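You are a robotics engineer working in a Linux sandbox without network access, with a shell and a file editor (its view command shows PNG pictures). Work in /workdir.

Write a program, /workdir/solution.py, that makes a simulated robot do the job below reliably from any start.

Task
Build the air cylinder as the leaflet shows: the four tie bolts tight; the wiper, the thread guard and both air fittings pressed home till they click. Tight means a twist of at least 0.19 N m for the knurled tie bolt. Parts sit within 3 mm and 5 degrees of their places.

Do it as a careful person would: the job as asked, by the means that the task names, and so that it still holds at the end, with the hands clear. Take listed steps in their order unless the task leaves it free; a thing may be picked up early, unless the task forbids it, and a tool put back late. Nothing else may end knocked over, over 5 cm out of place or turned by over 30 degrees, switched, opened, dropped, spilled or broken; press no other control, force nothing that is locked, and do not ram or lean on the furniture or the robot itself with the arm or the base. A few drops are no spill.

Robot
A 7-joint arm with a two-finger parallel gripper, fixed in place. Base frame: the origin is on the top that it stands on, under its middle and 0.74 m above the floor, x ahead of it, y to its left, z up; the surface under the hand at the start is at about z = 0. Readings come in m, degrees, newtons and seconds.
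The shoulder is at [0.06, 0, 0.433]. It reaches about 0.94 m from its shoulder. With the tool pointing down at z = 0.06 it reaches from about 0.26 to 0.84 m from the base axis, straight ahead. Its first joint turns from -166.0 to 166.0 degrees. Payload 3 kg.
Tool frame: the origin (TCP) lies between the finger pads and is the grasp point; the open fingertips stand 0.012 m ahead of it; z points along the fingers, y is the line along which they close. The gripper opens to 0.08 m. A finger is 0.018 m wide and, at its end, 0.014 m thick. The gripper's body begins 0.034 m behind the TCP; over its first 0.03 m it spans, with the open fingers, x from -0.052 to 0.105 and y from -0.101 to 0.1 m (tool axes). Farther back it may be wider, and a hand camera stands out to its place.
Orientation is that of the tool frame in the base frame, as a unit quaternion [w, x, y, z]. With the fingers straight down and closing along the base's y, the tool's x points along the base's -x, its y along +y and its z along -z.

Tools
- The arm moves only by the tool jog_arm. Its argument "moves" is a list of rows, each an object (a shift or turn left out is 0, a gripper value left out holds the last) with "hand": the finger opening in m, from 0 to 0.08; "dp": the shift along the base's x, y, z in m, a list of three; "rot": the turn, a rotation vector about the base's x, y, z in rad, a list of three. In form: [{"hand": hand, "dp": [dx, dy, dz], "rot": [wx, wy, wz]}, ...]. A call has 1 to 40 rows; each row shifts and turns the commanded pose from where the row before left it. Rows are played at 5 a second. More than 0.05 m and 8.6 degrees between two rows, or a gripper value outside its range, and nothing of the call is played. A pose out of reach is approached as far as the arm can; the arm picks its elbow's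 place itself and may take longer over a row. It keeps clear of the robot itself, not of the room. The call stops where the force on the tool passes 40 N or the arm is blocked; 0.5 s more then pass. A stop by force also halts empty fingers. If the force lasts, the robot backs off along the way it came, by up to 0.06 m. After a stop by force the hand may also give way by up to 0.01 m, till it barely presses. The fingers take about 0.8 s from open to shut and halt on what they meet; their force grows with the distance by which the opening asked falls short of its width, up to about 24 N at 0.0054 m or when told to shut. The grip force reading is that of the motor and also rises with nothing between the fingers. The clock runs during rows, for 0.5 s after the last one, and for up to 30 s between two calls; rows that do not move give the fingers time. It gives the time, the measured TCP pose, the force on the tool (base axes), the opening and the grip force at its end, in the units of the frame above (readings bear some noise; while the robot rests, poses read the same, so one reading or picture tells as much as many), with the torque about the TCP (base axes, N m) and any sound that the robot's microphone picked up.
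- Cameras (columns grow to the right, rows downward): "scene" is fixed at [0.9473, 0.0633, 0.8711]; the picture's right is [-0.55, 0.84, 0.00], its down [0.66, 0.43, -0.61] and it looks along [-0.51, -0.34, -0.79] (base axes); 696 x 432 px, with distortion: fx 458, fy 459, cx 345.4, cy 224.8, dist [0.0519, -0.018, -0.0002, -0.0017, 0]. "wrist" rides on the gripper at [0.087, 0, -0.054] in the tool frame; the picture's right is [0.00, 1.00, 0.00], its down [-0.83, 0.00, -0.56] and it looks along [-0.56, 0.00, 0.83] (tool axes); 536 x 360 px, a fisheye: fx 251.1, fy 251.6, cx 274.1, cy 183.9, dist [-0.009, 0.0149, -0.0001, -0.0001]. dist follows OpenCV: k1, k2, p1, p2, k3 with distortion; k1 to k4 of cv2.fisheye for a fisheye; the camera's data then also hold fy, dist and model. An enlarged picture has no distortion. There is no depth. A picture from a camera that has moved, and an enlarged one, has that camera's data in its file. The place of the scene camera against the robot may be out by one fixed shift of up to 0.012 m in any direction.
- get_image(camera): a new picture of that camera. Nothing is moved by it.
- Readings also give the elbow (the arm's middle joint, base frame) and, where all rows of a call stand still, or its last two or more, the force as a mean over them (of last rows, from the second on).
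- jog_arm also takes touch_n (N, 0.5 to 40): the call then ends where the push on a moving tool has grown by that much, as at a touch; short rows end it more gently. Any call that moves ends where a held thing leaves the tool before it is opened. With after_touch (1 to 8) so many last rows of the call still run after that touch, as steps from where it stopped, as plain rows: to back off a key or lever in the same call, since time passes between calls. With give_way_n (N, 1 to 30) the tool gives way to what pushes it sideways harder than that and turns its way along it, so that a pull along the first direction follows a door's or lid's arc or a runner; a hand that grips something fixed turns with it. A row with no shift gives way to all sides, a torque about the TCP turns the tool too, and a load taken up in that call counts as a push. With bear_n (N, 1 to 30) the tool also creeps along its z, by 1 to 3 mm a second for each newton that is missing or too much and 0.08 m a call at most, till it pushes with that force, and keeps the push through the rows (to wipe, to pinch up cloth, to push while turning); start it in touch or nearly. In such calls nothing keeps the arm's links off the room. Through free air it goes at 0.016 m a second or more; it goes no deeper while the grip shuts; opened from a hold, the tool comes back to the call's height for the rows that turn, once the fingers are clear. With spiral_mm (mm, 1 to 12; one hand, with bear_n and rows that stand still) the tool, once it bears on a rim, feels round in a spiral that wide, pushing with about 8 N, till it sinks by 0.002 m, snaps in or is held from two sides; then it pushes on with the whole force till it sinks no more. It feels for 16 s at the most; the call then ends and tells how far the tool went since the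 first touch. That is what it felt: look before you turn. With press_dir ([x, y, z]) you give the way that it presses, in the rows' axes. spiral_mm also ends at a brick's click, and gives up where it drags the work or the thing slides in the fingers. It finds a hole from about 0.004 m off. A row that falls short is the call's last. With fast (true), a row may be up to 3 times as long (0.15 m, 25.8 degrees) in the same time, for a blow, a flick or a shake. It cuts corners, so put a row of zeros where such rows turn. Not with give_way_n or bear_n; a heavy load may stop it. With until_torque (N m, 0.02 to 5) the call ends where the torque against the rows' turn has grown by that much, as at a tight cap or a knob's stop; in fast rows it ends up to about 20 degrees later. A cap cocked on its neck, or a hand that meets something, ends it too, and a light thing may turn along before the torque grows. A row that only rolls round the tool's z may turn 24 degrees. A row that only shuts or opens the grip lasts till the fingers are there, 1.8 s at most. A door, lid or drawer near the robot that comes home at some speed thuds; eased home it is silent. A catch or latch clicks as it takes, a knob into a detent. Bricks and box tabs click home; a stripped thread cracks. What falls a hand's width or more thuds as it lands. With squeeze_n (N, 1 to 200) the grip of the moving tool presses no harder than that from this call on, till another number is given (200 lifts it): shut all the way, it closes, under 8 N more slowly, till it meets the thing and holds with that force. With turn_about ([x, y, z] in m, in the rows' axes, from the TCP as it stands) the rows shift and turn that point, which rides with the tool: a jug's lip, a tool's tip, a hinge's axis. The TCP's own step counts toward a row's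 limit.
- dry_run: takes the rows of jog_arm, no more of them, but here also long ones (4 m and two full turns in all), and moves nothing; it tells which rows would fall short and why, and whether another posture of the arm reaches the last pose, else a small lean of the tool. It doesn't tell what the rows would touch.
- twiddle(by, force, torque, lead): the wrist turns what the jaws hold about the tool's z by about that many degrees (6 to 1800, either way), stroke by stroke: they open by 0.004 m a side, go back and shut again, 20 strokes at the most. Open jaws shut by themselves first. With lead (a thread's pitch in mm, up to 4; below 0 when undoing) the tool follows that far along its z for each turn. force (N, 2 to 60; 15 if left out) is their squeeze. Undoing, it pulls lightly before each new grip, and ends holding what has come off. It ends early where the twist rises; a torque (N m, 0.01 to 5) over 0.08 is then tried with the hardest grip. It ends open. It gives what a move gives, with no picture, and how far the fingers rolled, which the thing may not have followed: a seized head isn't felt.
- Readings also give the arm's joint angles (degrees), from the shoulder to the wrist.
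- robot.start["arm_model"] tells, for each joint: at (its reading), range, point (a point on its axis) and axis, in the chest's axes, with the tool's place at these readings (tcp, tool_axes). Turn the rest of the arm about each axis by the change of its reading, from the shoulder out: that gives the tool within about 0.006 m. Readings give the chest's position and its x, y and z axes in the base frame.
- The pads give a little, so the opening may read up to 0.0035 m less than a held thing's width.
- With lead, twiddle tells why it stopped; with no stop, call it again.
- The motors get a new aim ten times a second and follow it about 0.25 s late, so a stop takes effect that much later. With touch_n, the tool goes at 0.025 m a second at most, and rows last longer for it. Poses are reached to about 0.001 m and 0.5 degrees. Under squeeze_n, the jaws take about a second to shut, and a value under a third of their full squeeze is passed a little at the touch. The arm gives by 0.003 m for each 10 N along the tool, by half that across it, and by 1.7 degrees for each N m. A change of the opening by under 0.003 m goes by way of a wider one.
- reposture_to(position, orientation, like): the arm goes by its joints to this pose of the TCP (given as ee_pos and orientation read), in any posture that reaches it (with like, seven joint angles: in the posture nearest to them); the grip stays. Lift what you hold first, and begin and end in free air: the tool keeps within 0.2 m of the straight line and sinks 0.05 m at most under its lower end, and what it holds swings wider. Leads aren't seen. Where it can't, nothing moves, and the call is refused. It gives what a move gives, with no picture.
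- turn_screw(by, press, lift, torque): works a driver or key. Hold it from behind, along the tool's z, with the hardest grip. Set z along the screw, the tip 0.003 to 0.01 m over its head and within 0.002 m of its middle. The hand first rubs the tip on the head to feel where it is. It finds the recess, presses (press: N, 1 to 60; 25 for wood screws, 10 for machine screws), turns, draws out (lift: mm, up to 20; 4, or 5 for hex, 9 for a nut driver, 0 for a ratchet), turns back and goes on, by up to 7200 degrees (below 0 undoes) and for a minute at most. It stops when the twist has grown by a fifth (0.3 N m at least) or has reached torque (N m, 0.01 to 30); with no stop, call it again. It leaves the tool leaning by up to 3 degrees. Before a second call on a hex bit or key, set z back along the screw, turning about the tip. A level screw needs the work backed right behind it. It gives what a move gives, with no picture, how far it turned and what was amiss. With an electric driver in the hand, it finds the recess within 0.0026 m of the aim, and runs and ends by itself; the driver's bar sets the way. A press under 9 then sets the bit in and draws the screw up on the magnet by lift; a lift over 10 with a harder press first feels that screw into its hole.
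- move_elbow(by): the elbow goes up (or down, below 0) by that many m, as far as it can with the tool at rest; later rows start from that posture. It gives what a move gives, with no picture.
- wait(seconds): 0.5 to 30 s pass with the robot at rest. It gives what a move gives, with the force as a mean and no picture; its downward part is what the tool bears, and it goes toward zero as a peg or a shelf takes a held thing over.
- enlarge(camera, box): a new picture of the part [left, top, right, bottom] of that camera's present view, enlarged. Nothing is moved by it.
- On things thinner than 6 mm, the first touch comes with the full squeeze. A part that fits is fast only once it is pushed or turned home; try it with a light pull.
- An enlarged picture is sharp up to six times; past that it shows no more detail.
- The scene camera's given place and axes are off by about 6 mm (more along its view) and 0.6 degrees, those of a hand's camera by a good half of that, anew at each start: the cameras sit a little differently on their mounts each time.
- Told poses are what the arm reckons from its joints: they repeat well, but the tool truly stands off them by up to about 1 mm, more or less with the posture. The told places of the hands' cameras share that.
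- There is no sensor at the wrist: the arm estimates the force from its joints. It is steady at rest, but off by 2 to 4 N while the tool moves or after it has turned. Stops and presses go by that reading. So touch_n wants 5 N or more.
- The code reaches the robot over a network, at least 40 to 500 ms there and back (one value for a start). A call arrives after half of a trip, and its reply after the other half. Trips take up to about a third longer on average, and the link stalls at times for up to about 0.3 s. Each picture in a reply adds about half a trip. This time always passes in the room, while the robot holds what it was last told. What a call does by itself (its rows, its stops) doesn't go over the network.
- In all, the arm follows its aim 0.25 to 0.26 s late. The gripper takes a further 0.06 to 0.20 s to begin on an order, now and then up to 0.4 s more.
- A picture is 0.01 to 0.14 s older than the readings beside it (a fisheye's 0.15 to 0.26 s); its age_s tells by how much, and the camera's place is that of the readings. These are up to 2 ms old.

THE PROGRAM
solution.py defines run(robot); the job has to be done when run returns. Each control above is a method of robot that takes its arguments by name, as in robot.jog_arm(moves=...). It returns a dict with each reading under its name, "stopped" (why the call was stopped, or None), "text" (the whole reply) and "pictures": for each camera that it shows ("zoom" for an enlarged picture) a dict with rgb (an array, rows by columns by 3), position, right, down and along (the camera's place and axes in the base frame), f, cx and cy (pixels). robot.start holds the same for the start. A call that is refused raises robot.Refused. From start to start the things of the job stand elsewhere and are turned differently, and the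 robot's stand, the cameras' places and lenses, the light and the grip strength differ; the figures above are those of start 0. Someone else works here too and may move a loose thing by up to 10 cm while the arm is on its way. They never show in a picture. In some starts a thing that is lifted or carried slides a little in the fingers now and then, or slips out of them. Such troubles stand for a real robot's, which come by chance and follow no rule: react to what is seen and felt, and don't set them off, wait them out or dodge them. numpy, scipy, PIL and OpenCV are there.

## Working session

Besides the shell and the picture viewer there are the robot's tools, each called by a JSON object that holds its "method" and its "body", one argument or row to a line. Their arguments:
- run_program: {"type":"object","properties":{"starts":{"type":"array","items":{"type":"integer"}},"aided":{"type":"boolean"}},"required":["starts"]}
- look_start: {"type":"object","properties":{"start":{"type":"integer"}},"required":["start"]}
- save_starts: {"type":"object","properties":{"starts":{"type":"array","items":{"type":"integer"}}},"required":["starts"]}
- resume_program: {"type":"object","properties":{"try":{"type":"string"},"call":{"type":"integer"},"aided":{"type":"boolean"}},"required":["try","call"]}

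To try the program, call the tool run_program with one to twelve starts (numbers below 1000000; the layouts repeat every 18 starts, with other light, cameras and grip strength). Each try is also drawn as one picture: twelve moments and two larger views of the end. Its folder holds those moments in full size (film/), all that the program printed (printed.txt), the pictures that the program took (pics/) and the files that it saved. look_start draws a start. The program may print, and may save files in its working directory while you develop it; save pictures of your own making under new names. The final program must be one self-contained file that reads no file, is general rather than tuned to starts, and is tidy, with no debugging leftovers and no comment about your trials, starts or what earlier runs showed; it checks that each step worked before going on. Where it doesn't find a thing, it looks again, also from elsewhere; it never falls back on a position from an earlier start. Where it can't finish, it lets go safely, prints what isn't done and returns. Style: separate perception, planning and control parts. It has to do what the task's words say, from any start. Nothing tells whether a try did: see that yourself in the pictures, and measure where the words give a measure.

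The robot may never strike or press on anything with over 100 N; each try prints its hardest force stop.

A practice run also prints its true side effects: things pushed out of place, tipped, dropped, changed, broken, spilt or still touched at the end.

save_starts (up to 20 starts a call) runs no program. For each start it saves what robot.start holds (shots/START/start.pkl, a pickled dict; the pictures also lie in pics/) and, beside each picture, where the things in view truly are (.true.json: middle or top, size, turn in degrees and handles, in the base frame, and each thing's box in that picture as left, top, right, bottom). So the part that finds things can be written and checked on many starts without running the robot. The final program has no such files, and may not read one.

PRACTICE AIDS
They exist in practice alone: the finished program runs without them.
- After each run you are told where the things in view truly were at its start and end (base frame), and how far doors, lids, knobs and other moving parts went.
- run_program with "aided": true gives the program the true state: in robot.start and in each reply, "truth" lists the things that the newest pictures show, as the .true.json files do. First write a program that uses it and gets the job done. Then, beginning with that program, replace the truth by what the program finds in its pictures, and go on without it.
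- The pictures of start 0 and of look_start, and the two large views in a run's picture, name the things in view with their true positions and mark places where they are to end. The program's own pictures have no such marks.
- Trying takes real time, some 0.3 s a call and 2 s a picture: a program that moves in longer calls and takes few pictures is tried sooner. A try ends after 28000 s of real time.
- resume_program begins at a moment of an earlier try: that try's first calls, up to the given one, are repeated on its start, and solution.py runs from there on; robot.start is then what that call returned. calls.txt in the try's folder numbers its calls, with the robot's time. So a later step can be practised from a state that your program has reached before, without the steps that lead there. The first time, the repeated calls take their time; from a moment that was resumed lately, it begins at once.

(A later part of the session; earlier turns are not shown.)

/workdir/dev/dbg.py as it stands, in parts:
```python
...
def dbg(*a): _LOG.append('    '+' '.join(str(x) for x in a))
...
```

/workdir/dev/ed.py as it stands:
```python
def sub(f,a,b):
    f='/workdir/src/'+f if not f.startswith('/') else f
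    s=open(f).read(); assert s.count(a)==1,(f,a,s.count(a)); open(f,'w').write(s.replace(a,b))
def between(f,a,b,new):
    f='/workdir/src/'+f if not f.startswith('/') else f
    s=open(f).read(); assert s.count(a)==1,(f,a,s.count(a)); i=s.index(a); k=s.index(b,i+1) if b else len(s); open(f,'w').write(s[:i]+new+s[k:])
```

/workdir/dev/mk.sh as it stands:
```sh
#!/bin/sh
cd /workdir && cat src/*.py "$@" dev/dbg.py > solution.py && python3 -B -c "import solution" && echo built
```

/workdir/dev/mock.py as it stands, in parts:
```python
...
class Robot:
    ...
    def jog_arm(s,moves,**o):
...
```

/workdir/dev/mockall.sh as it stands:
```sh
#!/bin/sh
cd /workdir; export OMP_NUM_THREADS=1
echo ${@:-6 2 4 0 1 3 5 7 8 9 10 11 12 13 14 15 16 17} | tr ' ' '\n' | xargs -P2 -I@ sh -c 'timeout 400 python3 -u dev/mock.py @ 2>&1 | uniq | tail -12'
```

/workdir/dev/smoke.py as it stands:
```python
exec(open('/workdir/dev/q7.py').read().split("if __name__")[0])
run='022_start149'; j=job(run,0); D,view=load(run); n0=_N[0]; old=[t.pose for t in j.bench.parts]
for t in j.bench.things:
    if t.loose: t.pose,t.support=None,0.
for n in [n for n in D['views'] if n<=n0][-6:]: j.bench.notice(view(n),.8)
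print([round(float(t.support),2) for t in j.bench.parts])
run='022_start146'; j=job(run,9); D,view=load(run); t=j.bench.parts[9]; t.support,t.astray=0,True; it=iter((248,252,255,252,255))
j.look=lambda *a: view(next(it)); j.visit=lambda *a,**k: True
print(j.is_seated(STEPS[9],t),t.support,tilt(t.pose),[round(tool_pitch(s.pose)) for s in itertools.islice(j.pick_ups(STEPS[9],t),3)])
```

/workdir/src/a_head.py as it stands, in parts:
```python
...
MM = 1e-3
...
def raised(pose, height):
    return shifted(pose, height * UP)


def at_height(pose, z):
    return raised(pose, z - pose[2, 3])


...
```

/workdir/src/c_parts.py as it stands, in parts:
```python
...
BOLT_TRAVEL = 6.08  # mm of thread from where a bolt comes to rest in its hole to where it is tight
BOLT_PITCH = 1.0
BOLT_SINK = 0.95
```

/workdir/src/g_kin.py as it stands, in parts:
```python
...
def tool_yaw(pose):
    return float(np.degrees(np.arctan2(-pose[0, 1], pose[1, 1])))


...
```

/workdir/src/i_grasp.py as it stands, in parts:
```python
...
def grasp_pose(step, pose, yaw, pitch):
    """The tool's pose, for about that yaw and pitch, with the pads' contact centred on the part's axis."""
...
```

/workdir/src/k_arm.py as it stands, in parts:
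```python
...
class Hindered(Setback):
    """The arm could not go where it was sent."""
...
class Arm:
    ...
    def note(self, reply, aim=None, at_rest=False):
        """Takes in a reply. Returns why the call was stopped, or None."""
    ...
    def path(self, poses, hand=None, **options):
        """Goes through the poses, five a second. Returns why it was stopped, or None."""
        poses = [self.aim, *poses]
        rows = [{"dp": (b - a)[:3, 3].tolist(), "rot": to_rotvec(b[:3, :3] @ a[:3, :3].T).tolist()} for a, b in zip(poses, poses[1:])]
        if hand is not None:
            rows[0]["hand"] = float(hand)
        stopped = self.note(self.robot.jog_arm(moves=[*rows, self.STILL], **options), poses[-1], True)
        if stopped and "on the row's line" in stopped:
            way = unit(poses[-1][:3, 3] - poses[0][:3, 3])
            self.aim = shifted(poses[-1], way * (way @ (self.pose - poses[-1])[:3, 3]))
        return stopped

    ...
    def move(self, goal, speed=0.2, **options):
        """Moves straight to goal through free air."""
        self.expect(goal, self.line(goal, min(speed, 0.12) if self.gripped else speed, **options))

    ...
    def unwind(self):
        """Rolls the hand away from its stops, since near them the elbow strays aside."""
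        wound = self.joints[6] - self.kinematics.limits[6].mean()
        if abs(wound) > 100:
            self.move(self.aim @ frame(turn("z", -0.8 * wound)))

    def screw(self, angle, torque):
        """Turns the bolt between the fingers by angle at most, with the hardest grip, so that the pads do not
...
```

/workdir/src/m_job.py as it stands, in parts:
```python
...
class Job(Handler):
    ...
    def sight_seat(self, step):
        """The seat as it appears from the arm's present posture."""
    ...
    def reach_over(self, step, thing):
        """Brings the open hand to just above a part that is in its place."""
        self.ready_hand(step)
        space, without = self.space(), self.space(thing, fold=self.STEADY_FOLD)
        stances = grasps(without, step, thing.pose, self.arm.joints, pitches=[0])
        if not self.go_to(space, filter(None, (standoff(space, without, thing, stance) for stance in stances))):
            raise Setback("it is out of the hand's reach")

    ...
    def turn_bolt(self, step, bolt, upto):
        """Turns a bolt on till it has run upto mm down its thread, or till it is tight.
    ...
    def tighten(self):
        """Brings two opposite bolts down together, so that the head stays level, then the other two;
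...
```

```bash
cd /workdir && grep -c crack runs/02[46]*/log.txt | grep -v ':0'; cat > dev/e1.py <<'E'
from ed import *
between('m_job.py','    def turn_bolt(self','    def tighten(self','''    def turn_bolt(self, step, bolt, upto):
        """Turns a bolt on till it has run upto mm down its thread, or till it is tight.
        Returns how far it was turned, and the twist at which it stopped or else 0."""
        arm, turned, twist = self.arm, 0.0, 0.0
        angle = (upto - bolt.run) / BOLT_PITCH * 360
        while twist == 0 and turned < angle - 10:
            self.reach_over(step, bolt)
            seat = self.sight_seat(step)
            arm.move(grasp_pose(step, raised(seat, -BOLT_SINK * bolt.run * MM), tool_yaw(arm.aim), 0), touch_n=8)
            rolled, twist = arm.screw(min(angle - turned, 1800), self.TORQUE)
            turned, bolt.run = turned + max(rolled, 30), min(bolt.run + rolled / 360 * BOLT_PITCH, BOLT_TRAVEL)
            bolt.pose = raised(seat, -BOLT_SINK * bolt.run * MM)
            dbg('turned', rolled, bolt.run, twist)
            arm.unwind()
            arm.move(at_height(arm.aim, self.CLEAR_HEIGHT + 0.015))
        if twist is None:
            raise Hindered("the hand was stopped while turning it")
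        return turned, twist

''')
E
cd dev && python3 e1.py && cd .. && cat src/a_head.py src/b_shapes.py; grep -n -A1 "^# ====" src/*.py | grep -v "====\|^--"
```

```text
"""Builds the air cylinder of the leaflet with a 7-joint arm, a parallel gripper and a wrist camera.

The file has five parts: geometry helpers, the models of the parts, perception, planning and
control, and at the end the job itself. Poses are 4 x 4 matrices in the robot's base frame.
Lengths are in metres and angles in degrees, but the drawings of the parts are in millimetres.
"""
import contextlib
import itertools
import re
from dataclasses import dataclass, replace
from functools import cache, cached_property, partial

import cv2
import numpy as np
from scipy import ndimage, optimize, spatial
from scipy.spatial.transform import Rotation

# ======================================================================================
# Geometry
# ======================================================================================

MM = 1e-3
UP = np.array([0.0, 0.0, 1.0])


def unit(v):
    v = np.asarray(v, float)
    return v / np.maximum(np.linalg.norm(v, axis=-1, keepdims=True), 1e-12)


def norm(v):
    return float(np.linalg.norm(v))


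def wrap(angle):
    return (angle + 180.0) % 360.0 - 180.0


def frame(axes=None, origin=(0.0, 0.0, 0.0)):
    pose = np.eye(4)
    if axes is not None:
        pose[:3, :3] = axes
    pose[:3, 3] = origin
    return pose


def turn(axis, angle):
    """The rotation matrix for a turn about 'x', 'y' or 'z'."""
    c, s = np.cos(np.radians(angle)), np.sin(np.radians(angle))
    i, j = {"x": (1, 2), "y": (2, 0), "z": (0, 1)}[axis]
    axes = np.eye(3)
    axes[i, i], axes[i, j], axes[j, i], axes[j, j] = c, -s, s, c
    return axes


def from_rotvec(vector):
    return cv2.Rodrigues(np.asarray(vector, float))[0]


def to_rotvec(axes):
    return Rotation.from_matrix(axes).as_rotvec()


def inverse(pose):
    return frame(pose[:3, :3].T, -pose[:3, :3].T @ pose[:3, 3])


def apply(pose, points):
    return np.asarray(points, float) @ pose[:3, :3].T + pose[:3, 3]


def shifted(pose, shift):
    return frame(pose[:3, :3], pose[:3, 3] + shift)


def raised(pose, height):
    return shifted(pose, height * UP)


def at_height(pose, z):
    return raised(pose, z - pose[2, 3])


def nudged(pose, change, pivot=(0.0, 0.0, 0.0)):
    """The pose shifted by change[:3] and turned by change[3:] about its own point pivot."""
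    rotation, centre = from_rotvec(change[3:]), apply(pose, pivot)
    return frame(rotation @ pose[:3, :3], centre + rotation @ (pose[:3, 3] - centre) + change[:3])


def heading(pose):
    return float(np.degrees(np.arctan2(pose[1, 0], pose[0, 0])))


def tilt(pose):
    return float(np.degrees(np.arccos(np.clip(pose[2, 2], -1.0, 1.0))))


def angle_between(a, b):
    return float(np.degrees(norm(to_rotvec(a[:3, :3] @ b[:3, :3].T))))


def aligning(a, b):
    """The smallest rotation that takes the direction a to b."""
    axis = np.cross(a, b)
    return from_rotvec(unit(axis) * np.arctan2(norm(axis), np.dot(a, b)))


# ======================================================================================
# Models: the shapes of the things on the bench
# ======================================================================================

class Area:
    """A polygon (mm) with a quick test for points that lie well inside it."""

    def __init__(self, corners):
        corners = np.asarray(corners, float)
        self.cell = max(0.05, np.sqrt(np.prod(np.ptp(corners, axis=0))) / 1000)
        self.origin = corners.min(0) - 3 * self.cell
        cells = (corners - self.origin) / self.cell
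        mask = np.zeros(cells.max(0).astype(int)[::-1] + 5, np.uint8)
        cv2.fillPoly(mask, [np.round(cells).astype(np.int32)], 1)
        self.mask = cv2.erode(mask, np.ones((5, 5), np.uint8)) > 0

    def contains(self, a, b):
        rows, cols = self.mask.shape
        col = np.clip((a - self.origin[0]) / self.cell + 0.5, 0, cols - 1).astype(np.int32)
        row = np.clip((b - self.origin[1]) / self.cell + 0.5, 0, rows - 1).astype(np.int32)
        return self.mask[row, col]


def line_samples(a, b, spacing):
    """Rows of point and tangent along a straight edge."""
    a, b = np.asarray(a, float), np.asarray(b, float)
    count = int(round(norm(b - a) / spacing))
    steps = (np.arange(count)[:, None] + 0.5) / max(count, 1)
    return np.c_[a + steps * (b - a), np.tile(unit(b - a), (count, 1))]


class Lathe:
    """A solid of revolution about an upright axis, given by its outline of (radius, height)."""

    def __init__(self, outline, centre=(0.0, 0.0)):
        self.outline = np.array(outline, float)
        self.centre = np.array([*centre, 0.0])
        self.area = Area([(r if r > 0 else -1.0, z) for r, z in outline])

    def contains(self, points):
        radius = np.hypot(points[..., 0] - self.centre[0], points[..., 1] - self.centre[1])
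        return self.area.contains(radius, points[..., 2])

    def edges(self, spacing, eye=None):
        """Its circles and, when an eye is given, its flanks as seen from there."""
        rows = []
        for r, z in self.outline[self.outline[:, 0] > 0]:
            a = np.linspace(0, 2 * np.pi, max(12, int(2 * np.pi * r / spacing)), endpoint=False)
            rows.append(np.c_[r * np.cos(a), r * np.sin(a), z + 0 * a, -np.sin(a), np.cos(a), 0 * a])
        if eye is not None:
            x, y, height = eye - self.centre
            for (r0, z0), (r1, z1) in zip(self.outline[:-1], self.outline[1:]):
                if z1 - z0 < spacing / 2 or min(r0, r1) <= 0:
                    continue
                cosine = (r0 + (r1 - r0) * (height - z0) / (z1 - z0)) / max(np.hypot(x, y), 1e-6)
                for side in (-1, 1) if abs(cosine) < 1 else ():
                    a = np.arctan2(y, x) + side * np.arccos(cosine)
                    c, s = np.cos(a), np.sin(a)
                    rows.append(line_samples((r0 * c, r0 * s, z0), (r1 * c, r1 * s, z1), spacing))
        return np.vstack(rows) + np.r_[self.centre, 0, 0, 0]


class Prism:
    """An upright prism over a polygon."""

    def __init__(self, corners, bottom, top):
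        self.corners, self.bottom, self.top = np.array(corners, float), bottom, top
        self.area = Area(corners)

    def contains(self, points):
        level = (points[..., 2] > self.bottom + 0.1) & (points[..., 2] < self.top - 0.1)
        return level & self.area.contains(points[..., 0], points[..., 1])

    def edges(self, spacing, eye=None):
        rows = []
        for a, b in zip(self.corners, np.roll(self.corners, -1, axis=0)):
            rows += [line_samples((*a, z), (*b, z), spacing) for z in (self.bottom, self.top)]
            rows.append(line_samples((*a, self.bottom), (*a, self.top), spacing))
        return np.vstack(rows)


class Shape:
    """Solids less bores; tells which of its edges an eye can see."""

    SIGHT_STEPS = np.r_[0.3 * 1.35 ** np.arange(10), np.arange(6.0, 60.0, 2.0), np.arange(60.0, 190.0, 3.0)]

    def __init__(self, *solids, bores=(), grain=None, sides=None):
        """sides are the turns that lay it on each of its flat sides, if it is not round."""
        self.solids, self.bores, self.grain, self.sides = solids, bores, grain, sides
        corners = np.vstack([solid.edges(2.0)[:, :3] for solid in solids])
        self.low, self.high = corners.min(0), corners.max(0)
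        self.middle = (self.low + self.high) / 2 * MM
        self.reach = float(np.linalg.norm(corners * MM - self.middle, axis=1).max())
        self.radius = float(np.hypot(corners[:, 0], corners[:, 1]).max()) * MM
        self.height = float(self.high[2]) * MM
        self.steps = self.SIGHT_STEPS[self.SIGHT_STEPS < 2 * self.reach / MM]

    def contains(self, points):
        near = np.all((points > self.low) & (points < self.high), axis=-1)
        chosen = points[near]
        inside = np.any([solid.contains(chosen) for solid in self.solids], axis=0)
        for bore in self.bores:
            inside[inside] = ~bore.contains(chosen[inside])
        near[near] = inside
        return near

    def flipped(self, pose):
        """The pose turned end for end."""
        return pose @ frame(turn("x", 180), (0, 0, self.height))

    @cached_property
    def cloud(self):
        """Points (m) that stand for the shape in tests for clearance."""
        spacing = self.grain or max(5.0, self.reach / MM / 14)
        steps = [np.linspace(a + 0.3, b - 0.3, int((b - a) / spacing) // 2 * 2 + 3) for a, b in zip(self.low, self.high)]
        grid = np.stack(np.meshgrid(*steps), -1)
        inside = self.contains(grid)
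        skin = grid[inside & ~ndimage.binary_erosion(inside)]
        return np.vstack([skin, *(solid.edges(spacing)[:, :3] for solid in self.solids)]) * MM

    @cached_property
    def rests(self):
        """The poses in which it can lie on level ground, with its middle over the origin."""
        heights = np.array([-((self.cloud - self.cloud.mean(0)) @ turn("y", angle)[2]).min() for angle in range(181)])
        stable = np.flatnonzero(heights == ndimage.minimum_filter1d(heights, 21, mode="mirror"))
        poses = [frame(turn(*side)) @ frame(None, -self.middle) for side in self.sides or [("y", angle) for angle in stable]]
        return [raised(pose, -apply(pose, self.cloud)[:, 2].min()) for pose in poses]

    def rims(self, height):
        """Rows of point (mm) and tangent along the level edges near that height (m)."""
        rows = np.vstack([part.edges(self.radius / MM / 10) for part in (*self.solids, *self.bores)])
        rows = rows[(np.abs(rows[:, 2] - height / MM + 0.8) < 0.9) & (rows[:, 5] == 0)]
        return rows[np.linspace(0, len(rows) - 1, 71).astype(int)]

    def visible_edges(self, eye, spacing):
        """Points and tangents of the edges seen from eye, and which of them are outlines."""
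        eye, spacing = eye / MM, spacing / MM
        rows = [solid.edges(spacing, eye) for solid in self.solids]
        for bore in self.bores:
            rims = bore.edges(spacing)
            rows.append(rims[rims[:, 2] < bore.outline[:, 1].max()])
        rows = np.vstack(rows)
        sight = unit(eye - rows[:, :3])
        seen = ~self.contains(rows[:, None, :3] + sight[:, None] * self.steps[:, None]).any(1)
        rows, sight = rows[seen], sight[seen]
        outline = ~self.contains(rows[:, None, :3] - sight[:, None] * self.steps[:7, None]).any(1)
        return rows[:, :3] * MM, rows[:, 3:], outline

    def hides(self, eye, points):
        """Which of the points lie behind this shape as seen from eye (all in its own frame)."""
        sight = unit(eye - points)
        closest = np.einsum("ij,ij->i", self.middle - points, sight)
        hidden = np.linalg.norm(points + sight * closest[:, None] - self.middle, axis=1) < self.reach
        along = closest[hidden, None] + np.arange(-self.reach, self.reach, 1.5 * MM)
        probes = points[hidden, None] + sight[hidden, None] * along[..., None]
        between = (along > 0) & (along < np.linalg.norm(eye - points[hidden], axis=1, keepdims=True))
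        hidden[hidden] = (self.contains(probes / MM) & between).any(1)
        return hidden


def box(x0, x1, y0, y1, bottom, top):
    return Prism([(x0, y0), (x1, y0), (x1, y1), (x0, y1)], bottom, top)


def tube(outer, inner, height, bevel):
    """A ring with bevelled rims, or a disc if inner is 0."""
    outside = [(outer - bevel, 0), (outer, bevel), (outer, height - bevel), (outer - bevel, height)]
    if not inner:
        return Lathe([(0, 0), *outside, (0, height)])
    return Lathe([(inner + bevel, 0), *outside, (inner + bevel, height), (inner, height - bevel), (inner, bevel)])


def drilling(centre, radius, bevel, top, bottom):
    """A countersunk hole into a face at the height top."""
    rim = radius + bevel
    return Lathe([(0, bottom), (radius, bottom), (radius, top - bevel), (rim, top), (rim, top + 1), (0, top + 1)], centre)


src/a_head.py-19-# Geometry
src/a_head.py-21-
src/b_shapes.py-2-# Models: the shapes of the things on the bench
src/b_shapes.py-4-
src/d_view.py-2-# Perception
src/d_view.py-4-
src/g_kin.py-2-# Planning
src/g_kin.py-4-
src/k_arm.py-2-# Control
src/k_arm.py-4-
src/m_job.py-2-# The job
src/m_job.py-4-
```

```bash
cd /workdir && cat > dev/e1.py <<'E'
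from ed import *
sub('k_arm.py','''        stopped = self.note(self.robot.jog_arm(moves=[*rows, self.STILL], **options), poses[-1], True)
''','''        try:
            stopped = self.note(self.robot.jog_arm(moves=[*rows, self.STILL], **options), poses[-1], True)
        except self.robot.Refused as refusal:
            raise Hindered(f"the move was refused ({refusal})") from None
''')
E
cd dev && python3 e1.py && cd .. && python3 dev/smoke.py && dev/mockall.sh 0 && dev/mk.sh && python3 -m pyflakes solution.py 2>&1 | head
```

```text
[0.88, 0.84, 0.76, 0.88, 0.82, 0.88, 0.73, 0.8, 0.71, 0.87, 0.79, 0.75, 0.81, 0.8, 0.9, 0.86, 0.82]
False 0.5660349176745822 1.347488283576034 [0, 0, 0]
0 0!! 0!! 0!! 0!! 0!! 0!! -56!! 0!! 0!! 0!! 0!! 0!! 0!!!!!!!!!!!!!!!! [(137, -1), (136, 0), (147, 1), (128, 0)] 0!! -10!! 0!! -57!! calls 339 cpu 119
built
python3.13: No module named pyflakes
```

{"method": "run_program", "body": {
  "starts": [180,181,182,183,184,185,186,187,188,200,204,191],
  "aided": true
}}

```text
start 180: the program ran to its end; ended at 1716 s after 529 calls; force stops 0; side effects: none; picture: runs/027_start180/film.png
truly, at the start (base frame, m): barrel seal middle [0.505, -0.178, 0.012], turned -179.0 degrees; yellow end stop middle [0.591, -0.311, 0.007], turned 67.0 degrees; cylinder barrel middle [0.395, -0.448, 0.045], turned -4.0 degrees; piston rod middle [0.784, -0.301, 0.075], turned -168.0 degrees; sensor ring middle [0.671, -0.472, 0.005], turned 78.0 degrees; stroke spacer middle [0.506, -0.079, 0.009], turned 67.0 degrees; bumper ring middle [0.73, -0.228, 0.005], turned -95.0 degrees; cylinder head middle [0.359, -0.16, 0.021], turned -158.0 degrees; bronze rod bush middle [-0.008, -0.422, 0.014], turned -109.0 degrees; knurled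 tie bolt middle [0.26, -0.41, 0.077], turned -167.0 degrees; knurled tie bolt middle [0.199, -0.423, 0.077], turned -167.0 degrees; knurled tie bolt middle [0.143, -0.437, 0.077], turned -167.0 degrees; rod wiper middle [0.18, -0.267, 0.009], turned 95.0 degrees; red thread guard middle [0.507, -0.46, 0.01], turned -45.0 degrees; green air fitting middle [0.217, -0.359, 0.045], turned -167.0 degrees; yellow air fitting middle [0.1, -0.385, 0.045], turned -167.0 degrees
truly, at the end (base frame, m): cylinder barrel middle [0.43, -0.33, 0.076], turned 16.0 degrees; cylinder head middle [0.412, -0.33, 0.135], turned -180.0 degrees; knurled tie bolt middle [0.396, -0.364, 0.097], turned 149.0 degrees; knurled tie bolt middle [0.464, -0.296, 0.097], turned -167.0 degrees; knurled tie bolt middle [0.396, -0.296, 0.097], turned -107.0 degrees; knurled tie bolt middle [0.464, -0.364, 0.097], turned -147.0 degrees; rod wiper middle [0.43, -0.33, 0.158], turned 104.0 degrees; red thread guard middle [0.43, -0.33, 0.182], turned -61.0 degrees; green air fitting middle [0.43, -0.268, 0.041], turned 172.0 degrees; yellow air fitting middle [0.368, -0.33, 0.145], turned -35.0 degrees; seal rest middle [0.506, -0.178, 0.005], turned -179.0 degrees; bolt stand middle [0.165, -0.401, 0.02], turned -167.0 degrees; air cylinder leaflet middle [0.381, -0.628, 0.133], turned 175.0 degrees
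The cylinder is built.

start 181: the program ran to its end; ended at 1544 s after 517 calls; force stops 0; side effects: none; picture: runs/027_start181/film.png
truly, at the start (base frame, m): barrel seal middle [0.144, 0.618, 0.012], turned -122.0 degrees; yellow end stop middle [0.036, 0.673, 0.007], turned 37.0 degrees; cylinder barrel middle [0.434, 0.646, 0.045], turned 66.0 degrees; piston rod middle [0.358, 0.785, 0.075], turned 151.0 degrees; sensor ring middle [0.167, 0.8, 0.005], turned 117.0 degrees; stroke spacer middle [0.314, 0.664, 0.009], turned -71.0 degrees; bumper ring middle [0.494, 0.486, 0.005], turned 81.0 degrees; cylinder head middle [0.146, 0.462, 0.021], turned -24.0 degrees; bronze rod bush middle [0.48, 0.222, 0.014], turned 127.0 degrees; knurled tie bolt middle [0.411, 0.272, 0.077], turned -107.0 degrees; knurled tie bolt middle [0.391, 0.213, 0.077], turned -107.0 degrees; knurled tie bolt middle [0.375, 0.157, 0.077], turned -107.0 degrees; knurled tie bolt middle [0.356, 0.098, 0.077], turned -107.0 degrees; rod wiper middle [0.561, 0.14, 0.009], turned -39.0 degrees; red thread guard middle [0.248, 0.727, 0.01], turned -13.0 degrees; green air fitting middle [0.344, 0.26, 0.045], turned -107.0 degrees
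truly, at the end (base frame, m): cylinder barrel middle [0.33, 0.48, 0.076], turned 106.0 degrees; piston rod middle [0.33, 0.48, 0.111], turned 141.0 degrees; cylinder head middle [0.33, 0.463, 0.135], turned -90.0 degrees; knurled tie bolt middle [0.364, 0.446, 0.097], turned -130.0 degrees; knurled tie bolt middle [0.296, 0.514, 0.097], turned -104.0 degrees; knurled tie bolt middle [0.364, 0.514, 0.097], turned -124.0 degrees; knurled tie bolt middle [0.296, 0.446, 0.097], turned -95.0 degrees; rod wiper middle [0.33, 0.48, 0.158], turned 42.0 degrees; red thread guard middle [0.33, 0.481, 0.182], turned -49.0 degrees; green air fitting middle [0.268, 0.48, 0.041], turned -131.0 degrees; yellow air fitting middle [0.33, 0.419, 0.145], turned 3.0 degrees; bolt stand middle [0.355, 0.194, 0.02], turned -107.0 degrees; air cylinder leaflet middle [0.646, 0.436, 0.133], turned -91.0 degrees
The cylinder is built.

start 182: the program ran to its end; ended at 1652 s after 533 calls; force stops 0; side effects: none; picture: runs/027_start182/film.png
truly, at the start (base frame, m): barrel seal middle [0.263, 0.469, 0.012], turned -130.0 degrees; yellow end stop middle [0.289, 0.731, 0.007], turned 128.0 degrees; cylinder barrel middle [0.431, 0.179, 0.045], turned -123.0 degrees; piston rod middle [0.377, 0.471, 0.075], turned 115.0 degrees; sensor ring middle [0.145, 0.284, 0.005], turned 23.0 degrees; stroke spacer middle [0.395, 0.276, 0.009], turned -176.0 degrees; bumper ring middle [0.393, 0.57, 0.005], turned -69.0 degrees; cylinder head middle [0.238, 0.078, 0.021], turned 30.0 degrees; bronze rod bush middle [0.451, -0.192, 0.014], turned -53.0 degrees; knurled tie bolt middle [0.432, 0.063, 0.077], turned -94.0 degrees; knurled tie bolt middle [0.428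, 0.0, 0.077], turned -94.0 degrees; knurled tie bolt middle [0.425, -0.057, 0.077], turned -94.0 degrees; knurled tie bolt middle [0.42, -0.119, 0.077], turned -94.0 degrees; rod wiper middle [0.218, -0.105, 0.009], turned -32.0 degrees; red thread guard middle [0.427, 0.627, 0.01], turned 146.0 degrees; green air fitting middle [0.371, 0.036, 0.045], turned -94.0 degrees
truly, at the end (base frame, m): barrel seal middle [0.28, 0.28, 0.029], turned -135.0 degrees; cylinder barrel middle [0.28, 0.28, 0.076], turned -134.0 degrees; cylinder head middle [0.28, 0.262, 0.135], turned -90.0 degrees; knurled tie bolt middle [0.314, 0.246, 0.097], turned -117.0 degrees; knurled tie bolt middle [0.314, 0.314, 0.097], turned -74.0 degrees; knurled tie bolt middle [0.246, 0.246, 0.097], turned -36.0 degrees; knurled tie bolt middle [0.246, 0.314, 0.097], turned -58.0 degrees; rod wiper middle [0.28, 0.28, 0.158], turned -2.0 degrees; red thread guard middle [0.281, 0.28, 0.182], turned 142.0 degrees; green air fitting middle [0.218, 0.28, 0.041], turned -38.0 degrees; yellow air fitting middle [0.28, 0.218, 0.144], turned -172.0 degrees; seal rest middle [0.263, 0.469, 0.005], turned -130.0 degrees; air cylinder leaflet middle [0.597, 0.311, 0.133], turned -89.0 degrees; bolt stand middle [0.397, -0.026, 0.02], turned -94.0 degrees
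The cylinder is built.

start 183: the program ran to its end; ended at 1579 s after 512 calls; force stops 0; side effects: none; picture: runs/027_start183/film.png
truly, at the start (base frame, m): barrel seal middle [0.28, 0.506, 0.012], turned -105.0 degrees; yellow end stop middle [0.193, 0.373, 0.007], turned 66.0 degrees; cylinder barrel middle [0.448, 0.533, 0.045], turned -180.0 degrees; piston rod middle [0.515, 0.664, 0.075], turned -62.0 degrees; sensor ring middle [0.415, 0.645, 0.005], turned -3.0 degrees; stroke spacer middle [0.484, 0.321, 0.009], turned 133.0 degrees; bumper ring middle [0.185, 0.633, 0.005], turned 137.0 degrees; cylinder head middle [0.468, 0.227, 0.021], turned -3.0 degrees; bronze rod bush middle [0.179, 0.261, 0.014], turned -71.0 degrees; knurled tie bolt middle [0.438, 0.131, 0.077], turned -92.0 degrees; knurled tie bolt middle [0.435, 0.068, 0.077], turned -92.0 degrees; knurled tie bolt middle [0.434, 0.011, 0.077], turned -92.0 degrees; knurled tie bolt middle [0.431, -0.052, 0.077], turned -92.0 degrees; rod wiper middle [0.61, -0.015, 0.009], turned -60.0 degrees; red thread guard middle [0.156, 0.447, 0.01], turned 180.0 degrees; green air fitting middle [0.377, 0.102, 0.045], turned -92.0 degrees
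truly, at the end (base frame, m): cylinder barrel middle [0.33, 0.33, 0.076], turned -140.0 degrees; cylinder head middle [0.33, 0.312, 0.135], turned -90.0 degrees; knurled tie bolt middle [0.364, 0.296, 0.097], turned -116.0 degrees; knurled tie bolt middle [0.296, 0.364, 0.097], turned -74.0 degrees; knurled tie bolt middle [0.364, 0.364, 0.097], turned -64.0 degrees; knurled tie bolt middle [0.296, 0.296, 0.097], turned -36.0 degrees; rod wiper middle [0.33, 0.33, 0.158], turned -10.0 degrees; red thread guard middle [0.33, 0.33, 0.182], turned 102.0 degrees; green air fitting middle [0.268, 0.33, 0.041], turned -117.0 degrees; yellow air fitting middle [0.33, 0.268, 0.145], turned 99.0 degrees; seal rest middle [0.28, 0.506, 0.005], turned -105.0 degrees; bolt stand middle [0.405, 0.041, 0.02], turned -92.0 degrees; air cylinder leaflet middle [0.662, 0.393, 0.133], turned -90.0 degrees
The cylinder is built.

start 184: the program ran to its end; ended at 1577 s after 524 calls; force stops 0; side effects: none; picture: runs/027_start184/film.png
truly, at the start (base frame, m): barrel seal middle [0.25, 0.558, 0.012], turned -88.0 degrees; yellow end stop middle [0.168, 0.667, 0.007], turned 170.0 degrees; cylinder barrel middle [0.375, 0.686, 0.045], turned 100.0 degrees; piston rod middle [0.065, 0.697, 0.075], turned 5.0 degrees; sensor ring middle [0.476, 0.52, 0.005], turned 53.0 degrees; stroke spacer middle [0.372, 0.605, 0.009], turned 93.0 degrees; bumper ring middle [0.548, 0.621, 0.005], turned -50.0 degrees; cylinder head middle [0.127, 0.333, 0.021], turned 50.0 degrees; bronze rod bush middle [0.331, 0.186, 0.014], turned -78.0 degrees; knurled tie bolt middle [0.454, 0.202, 0.077], turned -82.0 degrees; knurled tie bolt middle [0.461, 0.14,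 0.077], turned -82.0 degrees; knurled tie bolt middle [0.47, 0.083, 0.077], turned -82.0 degrees; knurled tie bolt middle [0.477, 0.021, 0.077], turned -82.0 degrees; rod wiper middle [0.191, 0.007, 0.009], turned 0.0 degrees; red thread guard middle [0.15, 0.567, 0.01], turned 2.0 degrees; green air fitting middle [0.399, 0.164, 0.045], turned -82.0 degrees
truly, at the end (base frame, m): cylinder barrel middle [0.33, 0.38, 0.076], turned -131.0 degrees; cylinder head middle [0.33, 0.362, 0.135], turned -90.0 degrees; knurled tie bolt middle [0.364, 0.346, 0.097], turned -115.0 degrees; knurled tie bolt middle [0.296, 0.414, 0.097], turned -74.0 degrees; knurled tie bolt middle [0.296, 0.346, 0.097], turned -6.0 degrees; knurled tie bolt middle [0.364, 0.414, 0.097], turned -68.0 degrees; rod wiper middle [0.33, 0.38, 0.158], turned -19.0 degrees; red thread guard middle [0.33, 0.38, 0.182], turned -123.0 degrees; green air fitting middle [0.268, 0.38, 0.041], turned -72.0 degrees; yellow air fitting middle [0.33, 0.318, 0.145], turned -3.0 degrees; seal rest middle [0.25, 0.558, 0.005], turned -88.0 degrees; bolt stand middle [0.436, 0.108, 0.02], turned -82.0 degrees; air cylinder leaflet middle [0.647, 0.367, 0.133], turned -92.0 degrees
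The cylinder is built.

start 185: the program ran to its end; ended at 1642 s after 531 calls; force stops 1, the hardest at 40 N; side effects: none; picture: runs/027_start185/film.png
truly, at the start (base frame, m): barrel seal middle [0.601, 0.15, 0.012], turned -112.0 degrees; yellow end stop middle [0.297, -0.102, 0.007], turned -81.0 degrees; cylinder barrel middle [0.34, 0.183, 0.045], turned 166.0 degrees; piston rod middle [0.717, 0.118, 0.075], turned 25.0 degrees; sensor ring middle [0.495, -0.146, 0.005], turned -10.0 degrees; stroke spacer middle [0.321, 0.047, 0.009], turned -172.0 degrees; bumper ring middle [0.736, 0.228, 0.005], turned 10.0 degrees; cylinder head middle [0.197, -0.056, 0.021], turned -138.0 degrees; bronze rod bush middle [0.152, -0.248, 0.014], turned 111.0 degrees; knurled tie bolt middle [0.392, -0.308, 0.077], turned -151.0 degrees; knurled tie bolt middle [0.337, -0.338, 0.077], turned -151.0 degrees; knurled tie bolt middle [0.287, -0.367, 0.077], turned -151.0 degrees; knurled tie bolt middle [0.232, -0.396, 0.077], turned -151.0 degrees; rod wiper middle [0.311, -0.534, 0.009], turned -144.0 degrees; red thread guard middle [0.609, -0.077, 0.01], turned 93.0 degrees; green air fitting middle [0.335, -0.271, 0.045], turned -151.0 degrees
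truly, at the end (base frame, m): cylinder barrel middle [0.431, -0.035, 0.076], turned -179.0 degrees; cylinder head middle [0.419, -0.048, 0.135], turned -135.0 degrees; knurled tie bolt middle [0.431, -0.083, 0.097], turned -95.0 degrees; knurled tie bolt middle [0.431, 0.013, 0.097], turned -119.0 degrees; knurled tie bolt middle [0.479, -0.035, 0.097], turned -133.0 degrees; knurled tie bolt middle [0.383, -0.035, 0.097], turned 180.0 degrees; rod wiper middle [0.432, -0.035, 0.158], turned -129.0 degrees; red thread guard middle [0.431, -0.035, 0.182], turned 123.0 degrees; green air fitting middle [0.388, 0.008, 0.041], turned -91.0 degrees; yellow air fitting middle [0.388, -0.079, 0.144], turned -45.0 degrees; seal rest middle [0.601, 0.15, 0.005], turned -112.0 degrees; air cylinder leaflet middle [0.719, -0.199, 0.133], turned -138.0 degrees; bolt stand middle [0.298, -0.326, 0.02], turned -151.0 degrees
tightening a tie bolt: the hand was stopped while turning it
bronze rod bush: the arm fell short (out of reach)
The cylinder is built.

start 186: the program ran to its end; ended at 1713 s after 574 calls; force stops 0; side effects: none; picture: runs/027_start186/film.png
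truly, at the start (base frame, m): barrel seal middle [0.314, 0.359, 0.012], turned -72.0 degrees; yellow end stop middle [0.228, 0.501, 0.007], turned -32.0 degrees; cylinder barrel middle [0.469, 0.136, 0.045], turned -87.0 degrees; piston rod middle [0.556, 0.49, 0.075], turned -137.0 degrees; sensor ring middle [0.307, 0.64, 0.005], turned 19.0 degrees; stroke spacer middle [0.159, 0.339, 0.009], turned -67.0 degrees; bumper ring middle [0.428, 0.385, 0.005], turned -134.0 degrees; cylinder head middle [0.312, -0.027, 0.021], turned -166.0 degrees; bronze rod bush middle [0.209, -0.161, 0.014], turned 112.0 degrees; knurled tie bolt middle [0.483, -0.044, 0.077], turned -84.0 degrees; knurled tie bolt middle [0.489, -0.107, 0.077], turned -84.0 degrees; knurled tie bolt middle [0.496, -0.164, 0.077], turned -84.0 degrees; knurled tie bolt middle [0.502, -0.226, 0.077], turned -84.0 degrees; rod wiper middle [0.305, -0.216, 0.009], turned 128.0 degrees; red thread guard middle [0.21, 0.427, 0.01], turned -113.0 degrees; green air fitting middle [0.427, -0.082, 0.045], turned -84.0 degrees
truly, at the end (base frame, m): cylinder barrel middle [0.33, 0.18, 0.076], turned -141.0 degrees; piston rod middle [0.331, 0.18, 0.111], turned -141.0 degrees; cylinder head middle [0.33, 0.162, 0.135], turned -90.0 degrees; knurled tie bolt middle [0.364, 0.214, 0.097], turned -76.0 degrees; knurled tie bolt middle [0.296, 0.146, 0.097], turned -44.0 degrees; knurled tie bolt middle [0.364, 0.146, 0.097], turned -113.0 degrees; knurled tie bolt middle [0.296, 0.214, 0.097], turned -44.0 degrees; rod wiper middle [0.331, 0.18, 0.158], turned -112.0 degrees; red thread guard middle [0.331, 0.18, 0.182], turned -138.0 degrees; green air fitting middle [0.268, 0.18, 0.041], turned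 146.0 degrees; yellow air fitting middle [0.33, 0.118, 0.144], turned 11.0 degrees; seal rest middle [0.314, 0.358, 0.005], turned -72.0 degrees
The cylinder is built.

start 187: the program ran to its end; ended at 1864 s after 544 calls; force stops 0; side effects: none; picture: runs/027_start187/film.png
truly, at the start (base frame, m): barrel seal middle [0.327, 0.442, 0.012], turned -97.0 degrees; yellow end stop middle [0.412, 0.429, 0.007], turned -56.0 degrees; cylinder barrel middle [0.328, 0.674, 0.045], turned -12.0 degrees; piston rod middle [0.413, 0.661, 0.075], turned -45.0 degrees; sensor ring middle [0.185, 0.317, 0.005], turned -3.0 degrees; stroke spacer middle [0.48, 0.528, 0.009], turned 113.0 degrees; bumper ring middle [0.485, 0.449, 0.005], turned 120.0 degrees; cylinder head middle [0.22, 0.085, 0.021], turned -143.0 degrees; bronze rod bush middle [0.182, 0.242, 0.014], turned -16.0 degrees; knurled tie bolt middle [0.48, 0.134, 0.077], turned -80.0 degrees; knurled tie bolt middle [0.49, 0.072, 0.077], turned -80.0 degrees; knurled tie bolt middle [0.501, 0.015, 0.077], turned -80.0 degrees; knurled tie bolt middle [0.511, -0.047, 0.077], turned -80.0 degrees; rod wiper middle [0.323, -0.106, 0.009], turned 48.0 degrees; red thread guard middle [0.431, 0.537, 0.01], turned -55.0 degrees; green air fitting middle [0.426, 0.093, 0.045], turned -80.0 degrees
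truly, at the end (base frame, m): barrel seal middle [0.33, 0.28, 0.029], turned -132.0 degrees; cylinder barrel middle [0.33, 0.28, 0.076], turned -82.0 degrees; cylinder head middle [0.33, 0.262, 0.135], turned -90.0 degrees; knurled tie bolt middle [0.296, 0.314, 0.097], turned -98.0 degrees; knurled tie bolt middle [0.364, 0.246, 0.097], turned -99.0 degrees; knurled tie bolt middle [0.296, 0.246, 0.097], turned -22.0 degrees; knurled tie bolt middle [0.364, 0.314, 0.097], turned -57.0 degrees; rod wiper middle [0.33, 0.28, 0.158], turned 157.0 degrees; red thread guard middle [0.331, 0.28, 0.182], turned -61.0 degrees; green air fitting middle [0.268, 0.28, 0.041], turned 174.0 degrees; yellow air fitting middle [0.33, 0.218, 0.145], turned -1.0 degrees; seal rest middle [0.327, 0.442, 0.005], turned -97.0 degrees; bolt stand middle [0.466, 0.039, 0.02], turned -80.0 degrees; air cylinder leaflet middle [0.659, 0.267, 0.133], turned -89.0 degrees
red thread guard: it is not where it was seen
The cylinder is built.

start 188: the program ran to its end; ended at 1680 s after 574 calls; force stops 0; side effects: none; picture: runs/027_start188/film.png
truly, at the start (base frame, m): barrel seal middle [0.26, 0.508, 0.012], turned -95.0 degrees; yellow end stop middle [0.131, 0.323, 0.007], turned -155.0 degrees; cylinder barrel middle [0.354, 0.648, 0.045], turned 46.0 degrees; piston rod middle [0.576, 0.678, 0.075], turned 86.0 degrees; sensor ring middle [0.264, 0.673, 0.005], turned 86.0 degrees; stroke spacer middle [0.19, 0.278, 0.009], turned 161.0 degrees; bumper ring middle [0.084, 0.485, 0.005], turned 34.0 degrees; cylinder head middle [0.197, 0.102, 0.021], turned -107.0 degrees; bronze rod bush middle [0.311, 0.21, 0.014], turned 64.0 degrees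; knurled tie bolt middle [0.462, 0.066, 0.077], turned -102.0 degrees; knurled tie bolt middle [0.448, 0.005, 0.077], turned -102.0 degrees; knurled tie bolt middle [0.437, -0.051, 0.077], turned -102.0 degrees; knurled tie bolt middle [0.423, -0.113, 0.077], turned -102.0 degrees; rod wiper middle [0.595, 0.036, 0.009], turned -25.0 degrees; red thread guard middle [0.333, 0.544, 0.01], turned -94.0 degrees; green air fitting middle [0.397, 0.048, 0.045], turned -102.0 degrees
truly, at the end (base frame, m): cylinder barrel middle [0.33, 0.33, 0.076], turned 56.0 degrees; cylinder head middle [0.33, 0.312, 0.135], turned -90.0 degrees; knurled tie bolt middle [0.364, 0.296, 0.097], turned -74.0 degrees; knurled tie bolt middle [0.296, 0.364, 0.097], turned -72.0 degrees; knurled tie bolt middle [0.296, 0.296, 0.097], turned -116.0 degrees; knurled tie bolt middle [0.364, 0.364, 0.097], turned -64.0 degrees; rod wiper middle [0.33, 0.33, 0.158], turned 55.0 degrees; red thread guard middle [0.33, 0.33, 0.182], turned -96.0 degrees; green air fitting middle [0.268, 0.33, 0.041], turned -157.0 degrees; yellow air fitting middle [0.33, 0.268, 0.144], turned -110.0 degrees; air cylinder leaflet middle [0.623, 0.303, 0.133], turned -90.0 degrees
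cylinder barrel: it is not where it was seen
yellow air fitting: it slipped out of the fingers
green air fitting: it slipped out of the fingers
The cylinder is built.

start 200: the program ran to its end; ended at 1635 s after 556 calls; force stops 0; side effects: none; picture: runs/027_start200/film.png
truly, at the start (base frame, m): barrel seal middle [0.263, 0.469, 0.012], turned -130.0 degrees; yellow end stop middle [0.289, 0.731, 0.007], turned 128.0 degrees; cylinder barrel middle [0.431, 0.179, 0.045], turned -123.0 degrees; piston rod middle [0.377, 0.471, 0.075], turned 115.0 degrees; sensor ring middle [0.145, 0.284, 0.005], turned 23.0 degrees; stroke spacer middle [0.395, 0.276, 0.009], turned -176.0 degrees; bumper ring middle [0.393, 0.57, 0.005], turned -69.0 degrees; cylinder head middle [0.238, 0.078, 0.021], turned 30.0 degrees; bronze rod bush middle [0.451, -0.192, 0.014], turned -53.0 degrees; knurled tie bolt middle [0.432, 0.063, 0.077], turned -94.0 degrees; knurled tie bolt middle [0.428, 0.0, 0.077], turned -94.0 degrees; knurled tie bolt middle [0.425, -0.057, 0.077], turned -94.0 degrees; knurled tie bolt middle [0.42, -0.119, 0.077], turned -94.0 degrees; rod wiper middle [0.218, -0.105, 0.009], turned -32.0 degrees; red thread guard middle [0.427, 0.627, 0.01], turned 146.0 degrees; green air fitting middle [0.371, 0.036, 0.045], turned -94.0 degrees
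truly, at the end (base frame, m): cylinder barrel middle [0.28, 0.28, 0.076], turned -133.0 degrees; piston rod middle [0.28, 0.28, 0.111], turned 110.0 degrees; cylinder head middle [0.28, 0.262, 0.135], turned -90.0 degrees; knurled tie bolt middle [0.314, 0.246, 0.097], turned -117.0 degrees; knurled tie bolt middle [0.314, 0.314, 0.097], turned -87.0 degrees; knurled tie bolt middle [0.246, 0.246, 0.097], turned -26.0 degrees; knurled tie bolt middle [0.246, 0.314, 0.097], turned -47.0 degrees; rod wiper middle [0.28, 0.28, 0.158], turned -2.0 degrees; red thread guard middle [0.28, 0.28, 0.182], turned 112.0 degrees; green air fitting middle [0.218, 0.28, 0.041], turned -38.0 degrees; yellow air fitting middle [0.28, 0.218, 0.144], turned -104.0 degrees; seal rest middle [0.263, 0.469, 0.005], turned -130.0 degrees; air cylinder leaflet middle [0.597, 0.311, 0.133], turned -89.0 degrees; bolt stand middle [0.397, -0.026, 0.02], turned -94.0 degrees
stroke spacer: it slipped out of the fingers
The cylinder is built.

start 204: the program ran to its end; ended at 1658 s after 540 calls; force stops 0; side effects: none; picture: runs/027_start204/film.png
truly, at the start (base frame, m): barrel seal middle [0.314, 0.359, 0.012], turned -72.0 degrees; yellow end stop middle [0.228, 0.501, 0.007], turned -32.0 degrees; cylinder barrel middle [0.469, 0.136, 0.045], turned -87.0 degrees; piston rod middle [0.556, 0.49, 0.075], turned -137.0 degrees; sensor ring middle [0.307, 0.64, 0.005], turned 19.0 degrees; stroke spacer middle [0.159, 0.339, 0.009], turned -67.0 degrees; bumper ring middle [0.428, 0.385, 0.005], turned -134.0 degrees; cylinder head middle [0.312, -0.027, 0.021], turned -166.0 degrees; bronze rod bush middle [0.209, -0.161, 0.014], turned 112.0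 degrees; knurled tie bolt middle [0.483, -0.044, 0.077], turned -84.0 degrees; knurled tie bolt middle [0.489, -0.107, 0.077], turned -84.0 degrees; knurled tie bolt middle [0.496, -0.164, 0.077], turned -84.0 degrees; knurled tie bolt middle [0.502, -0.226, 0.077], turned -84.0 degrees; rod wiper middle [0.305, -0.216, 0.009], turned 128.0 degrees; red thread guard middle [0.21, 0.427, 0.01], turned -113.0 degrees; green air fitting middle [0.427, -0.082, 0.045], turned -84.0 degrees
truly, at the end (base frame, m): cylinder barrel middle [0.33, 0.18, 0.076], turned -67.0 degrees; piston rod middle [0.33, 0.18, 0.111], turned -156.0 degrees; cylinder head middle [0.33, 0.162, 0.135], turned -90.0 degrees; knurled tie bolt middle [0.364, 0.146, 0.097], turned -112.0 degrees; knurled tie bolt middle [0.296, 0.146, 0.097], turned -61.0 degrees; knurled tie bolt middle [0.296, 0.214, 0.097], turned -63.0 degrees; knurled tie bolt middle [0.364, 0.214, 0.097], turned -39.0 degrees; rod wiper middle [0.33, 0.18, 0.158], turned 167.0 degrees; red thread guard middle [0.33, 0.18, 0.182], turned -152.0 degrees; green air fitting middle [0.268, 0.18, 0.041], turned 110.0 degrees; yellow air fitting middle [0.33, 0.118, 0.144], turned 9.0 degrees; seal rest middle [0.314, 0.358, 0.005], turned -72.0 degrees
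The cylinder is built.

start 191: the program ran to its end; ended at 1955 s after 557 calls; force stops 0; side effects: none; picture: runs/027_start191/film.png
truly, at the start (base frame, m): barrel seal middle [0.181, 0.41, 0.012], turned -99.0 degrees; yellow end stop middle [0.264, 0.752, 0.007], turned -2.0 degrees; cylinder barrel middle [0.303, 0.604, 0.045], turned 112.0 degrees; piston rod middle [0.149, 0.568, 0.075], turned 76.0 degrees; sensor ring middle [0.449, 0.308, 0.005], turned -162.0 degrees; stroke spacer middle [0.5, 0.57, 0.009], turned -103.0 degrees; bumper ring middle [0.512, 0.291, 0.005], turned 175.0 degrees; cylinder head middle [0.123, 0.264, 0.021], turned 24.0 degrees; bronze rod bush middle [0.356, -0.128, 0.014], turned -177.0 degrees; knurled tie bolt middle [0.514, 0.13, 0.077], turned -90.0 degrees; knurled tie bolt middle [0.514, 0.067, 0.077], turned -90.0 degrees; knurled tie bolt middle [0.515, 0.01, 0.077], turned -90.0 degrees; knurled tie bolt middle [0.514, -0.053, 0.077], turned -90.0 degrees; rod wiper middle [0.251, -0.069, 0.009], turned 72.0 degrees; red thread guard middle [0.28, 0.687, 0.01], turned 50.0 degrees; green air fitting middle [0.455, 0.099, 0.045], turned -90.0 degrees
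truly, at the end (base frame, m): cylinder barrel middle [0.33, 0.28, 0.076], turned -149.0 degrees; cylinder head middle [0.33, 0.262, 0.135], turned -90.0 degrees; knurled tie bolt middle [0.296, 0.314, 0.097], turned -80.0 degrees; knurled tie bolt middle [0.364, 0.246, 0.097], turned -117.0 degrees; knurled tie bolt middle [0.296, 0.246, 0.097], turned -27.0 degrees; knurled tie bolt middle [0.364, 0.314, 0.097], turned -58.0 degrees; rod wiper middle [0.33, 0.28, 0.158], turned -128.0 degrees; red thread guard middle [0.33, 0.28, 0.182], turned 79.0 degrees; green air fitting middle [0.268, 0.28, 0.041], turned 175.0 degrees; yellow air fitting middle [0.33, 0.218, 0.145], turned 0.0 degrees; seal rest middle [0.182, 0.41, 0.005], turned -99.0 degrees; bolt stand middle [0.485, 0.039, 0.02], turned -90.0 degrees; air cylinder leaflet middle [0.653, 0.385, 0.133], turned -92.0 degrees
The cylinder is built.
```

```bash
cd /workdir && ls && wc -l src/*.py && cat dev/mk.sh && python3 dev/sum2.py 027_start185 | tail -60
```

```text
dev
pics
runs
shots
solution.py
src
start0
   107 src/a_head.py
   178 src/b_shapes.py
   115 src/c_parts.py
   157 src/d_view.py
   134 src/e_search.py
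   257 src/f_bench.py
   105 src/g_kin.py
   173 src/h_plan.py
   142 src/i_grasp.py
   141 src/k_arm.py
   249 src/l_handler.py
   331 src/m_job.py
  2089 total
#!/bin/sh
cd /workdir && cat src/*.py "$@" dev/dbg.py > solution.py && python3 -B -c "import solution" && echo built
12 [152] turned 1140.0 3.16666666666666 turned 941.0 5.780555555555555 turned 1120.0 3.11111111111111 turned 960.0 5.777777777777778 turned 73.0 5.980555555555555  turned 110.0 6.08 0.25 seat333:0.44/-6.7 turned 15.0 6.022222222222222  seat340:0.56/-6.4 turned 1070.0 2.97222222222222 turned 980.0 5.694444444444445 turned 108.0 5.99444444
```

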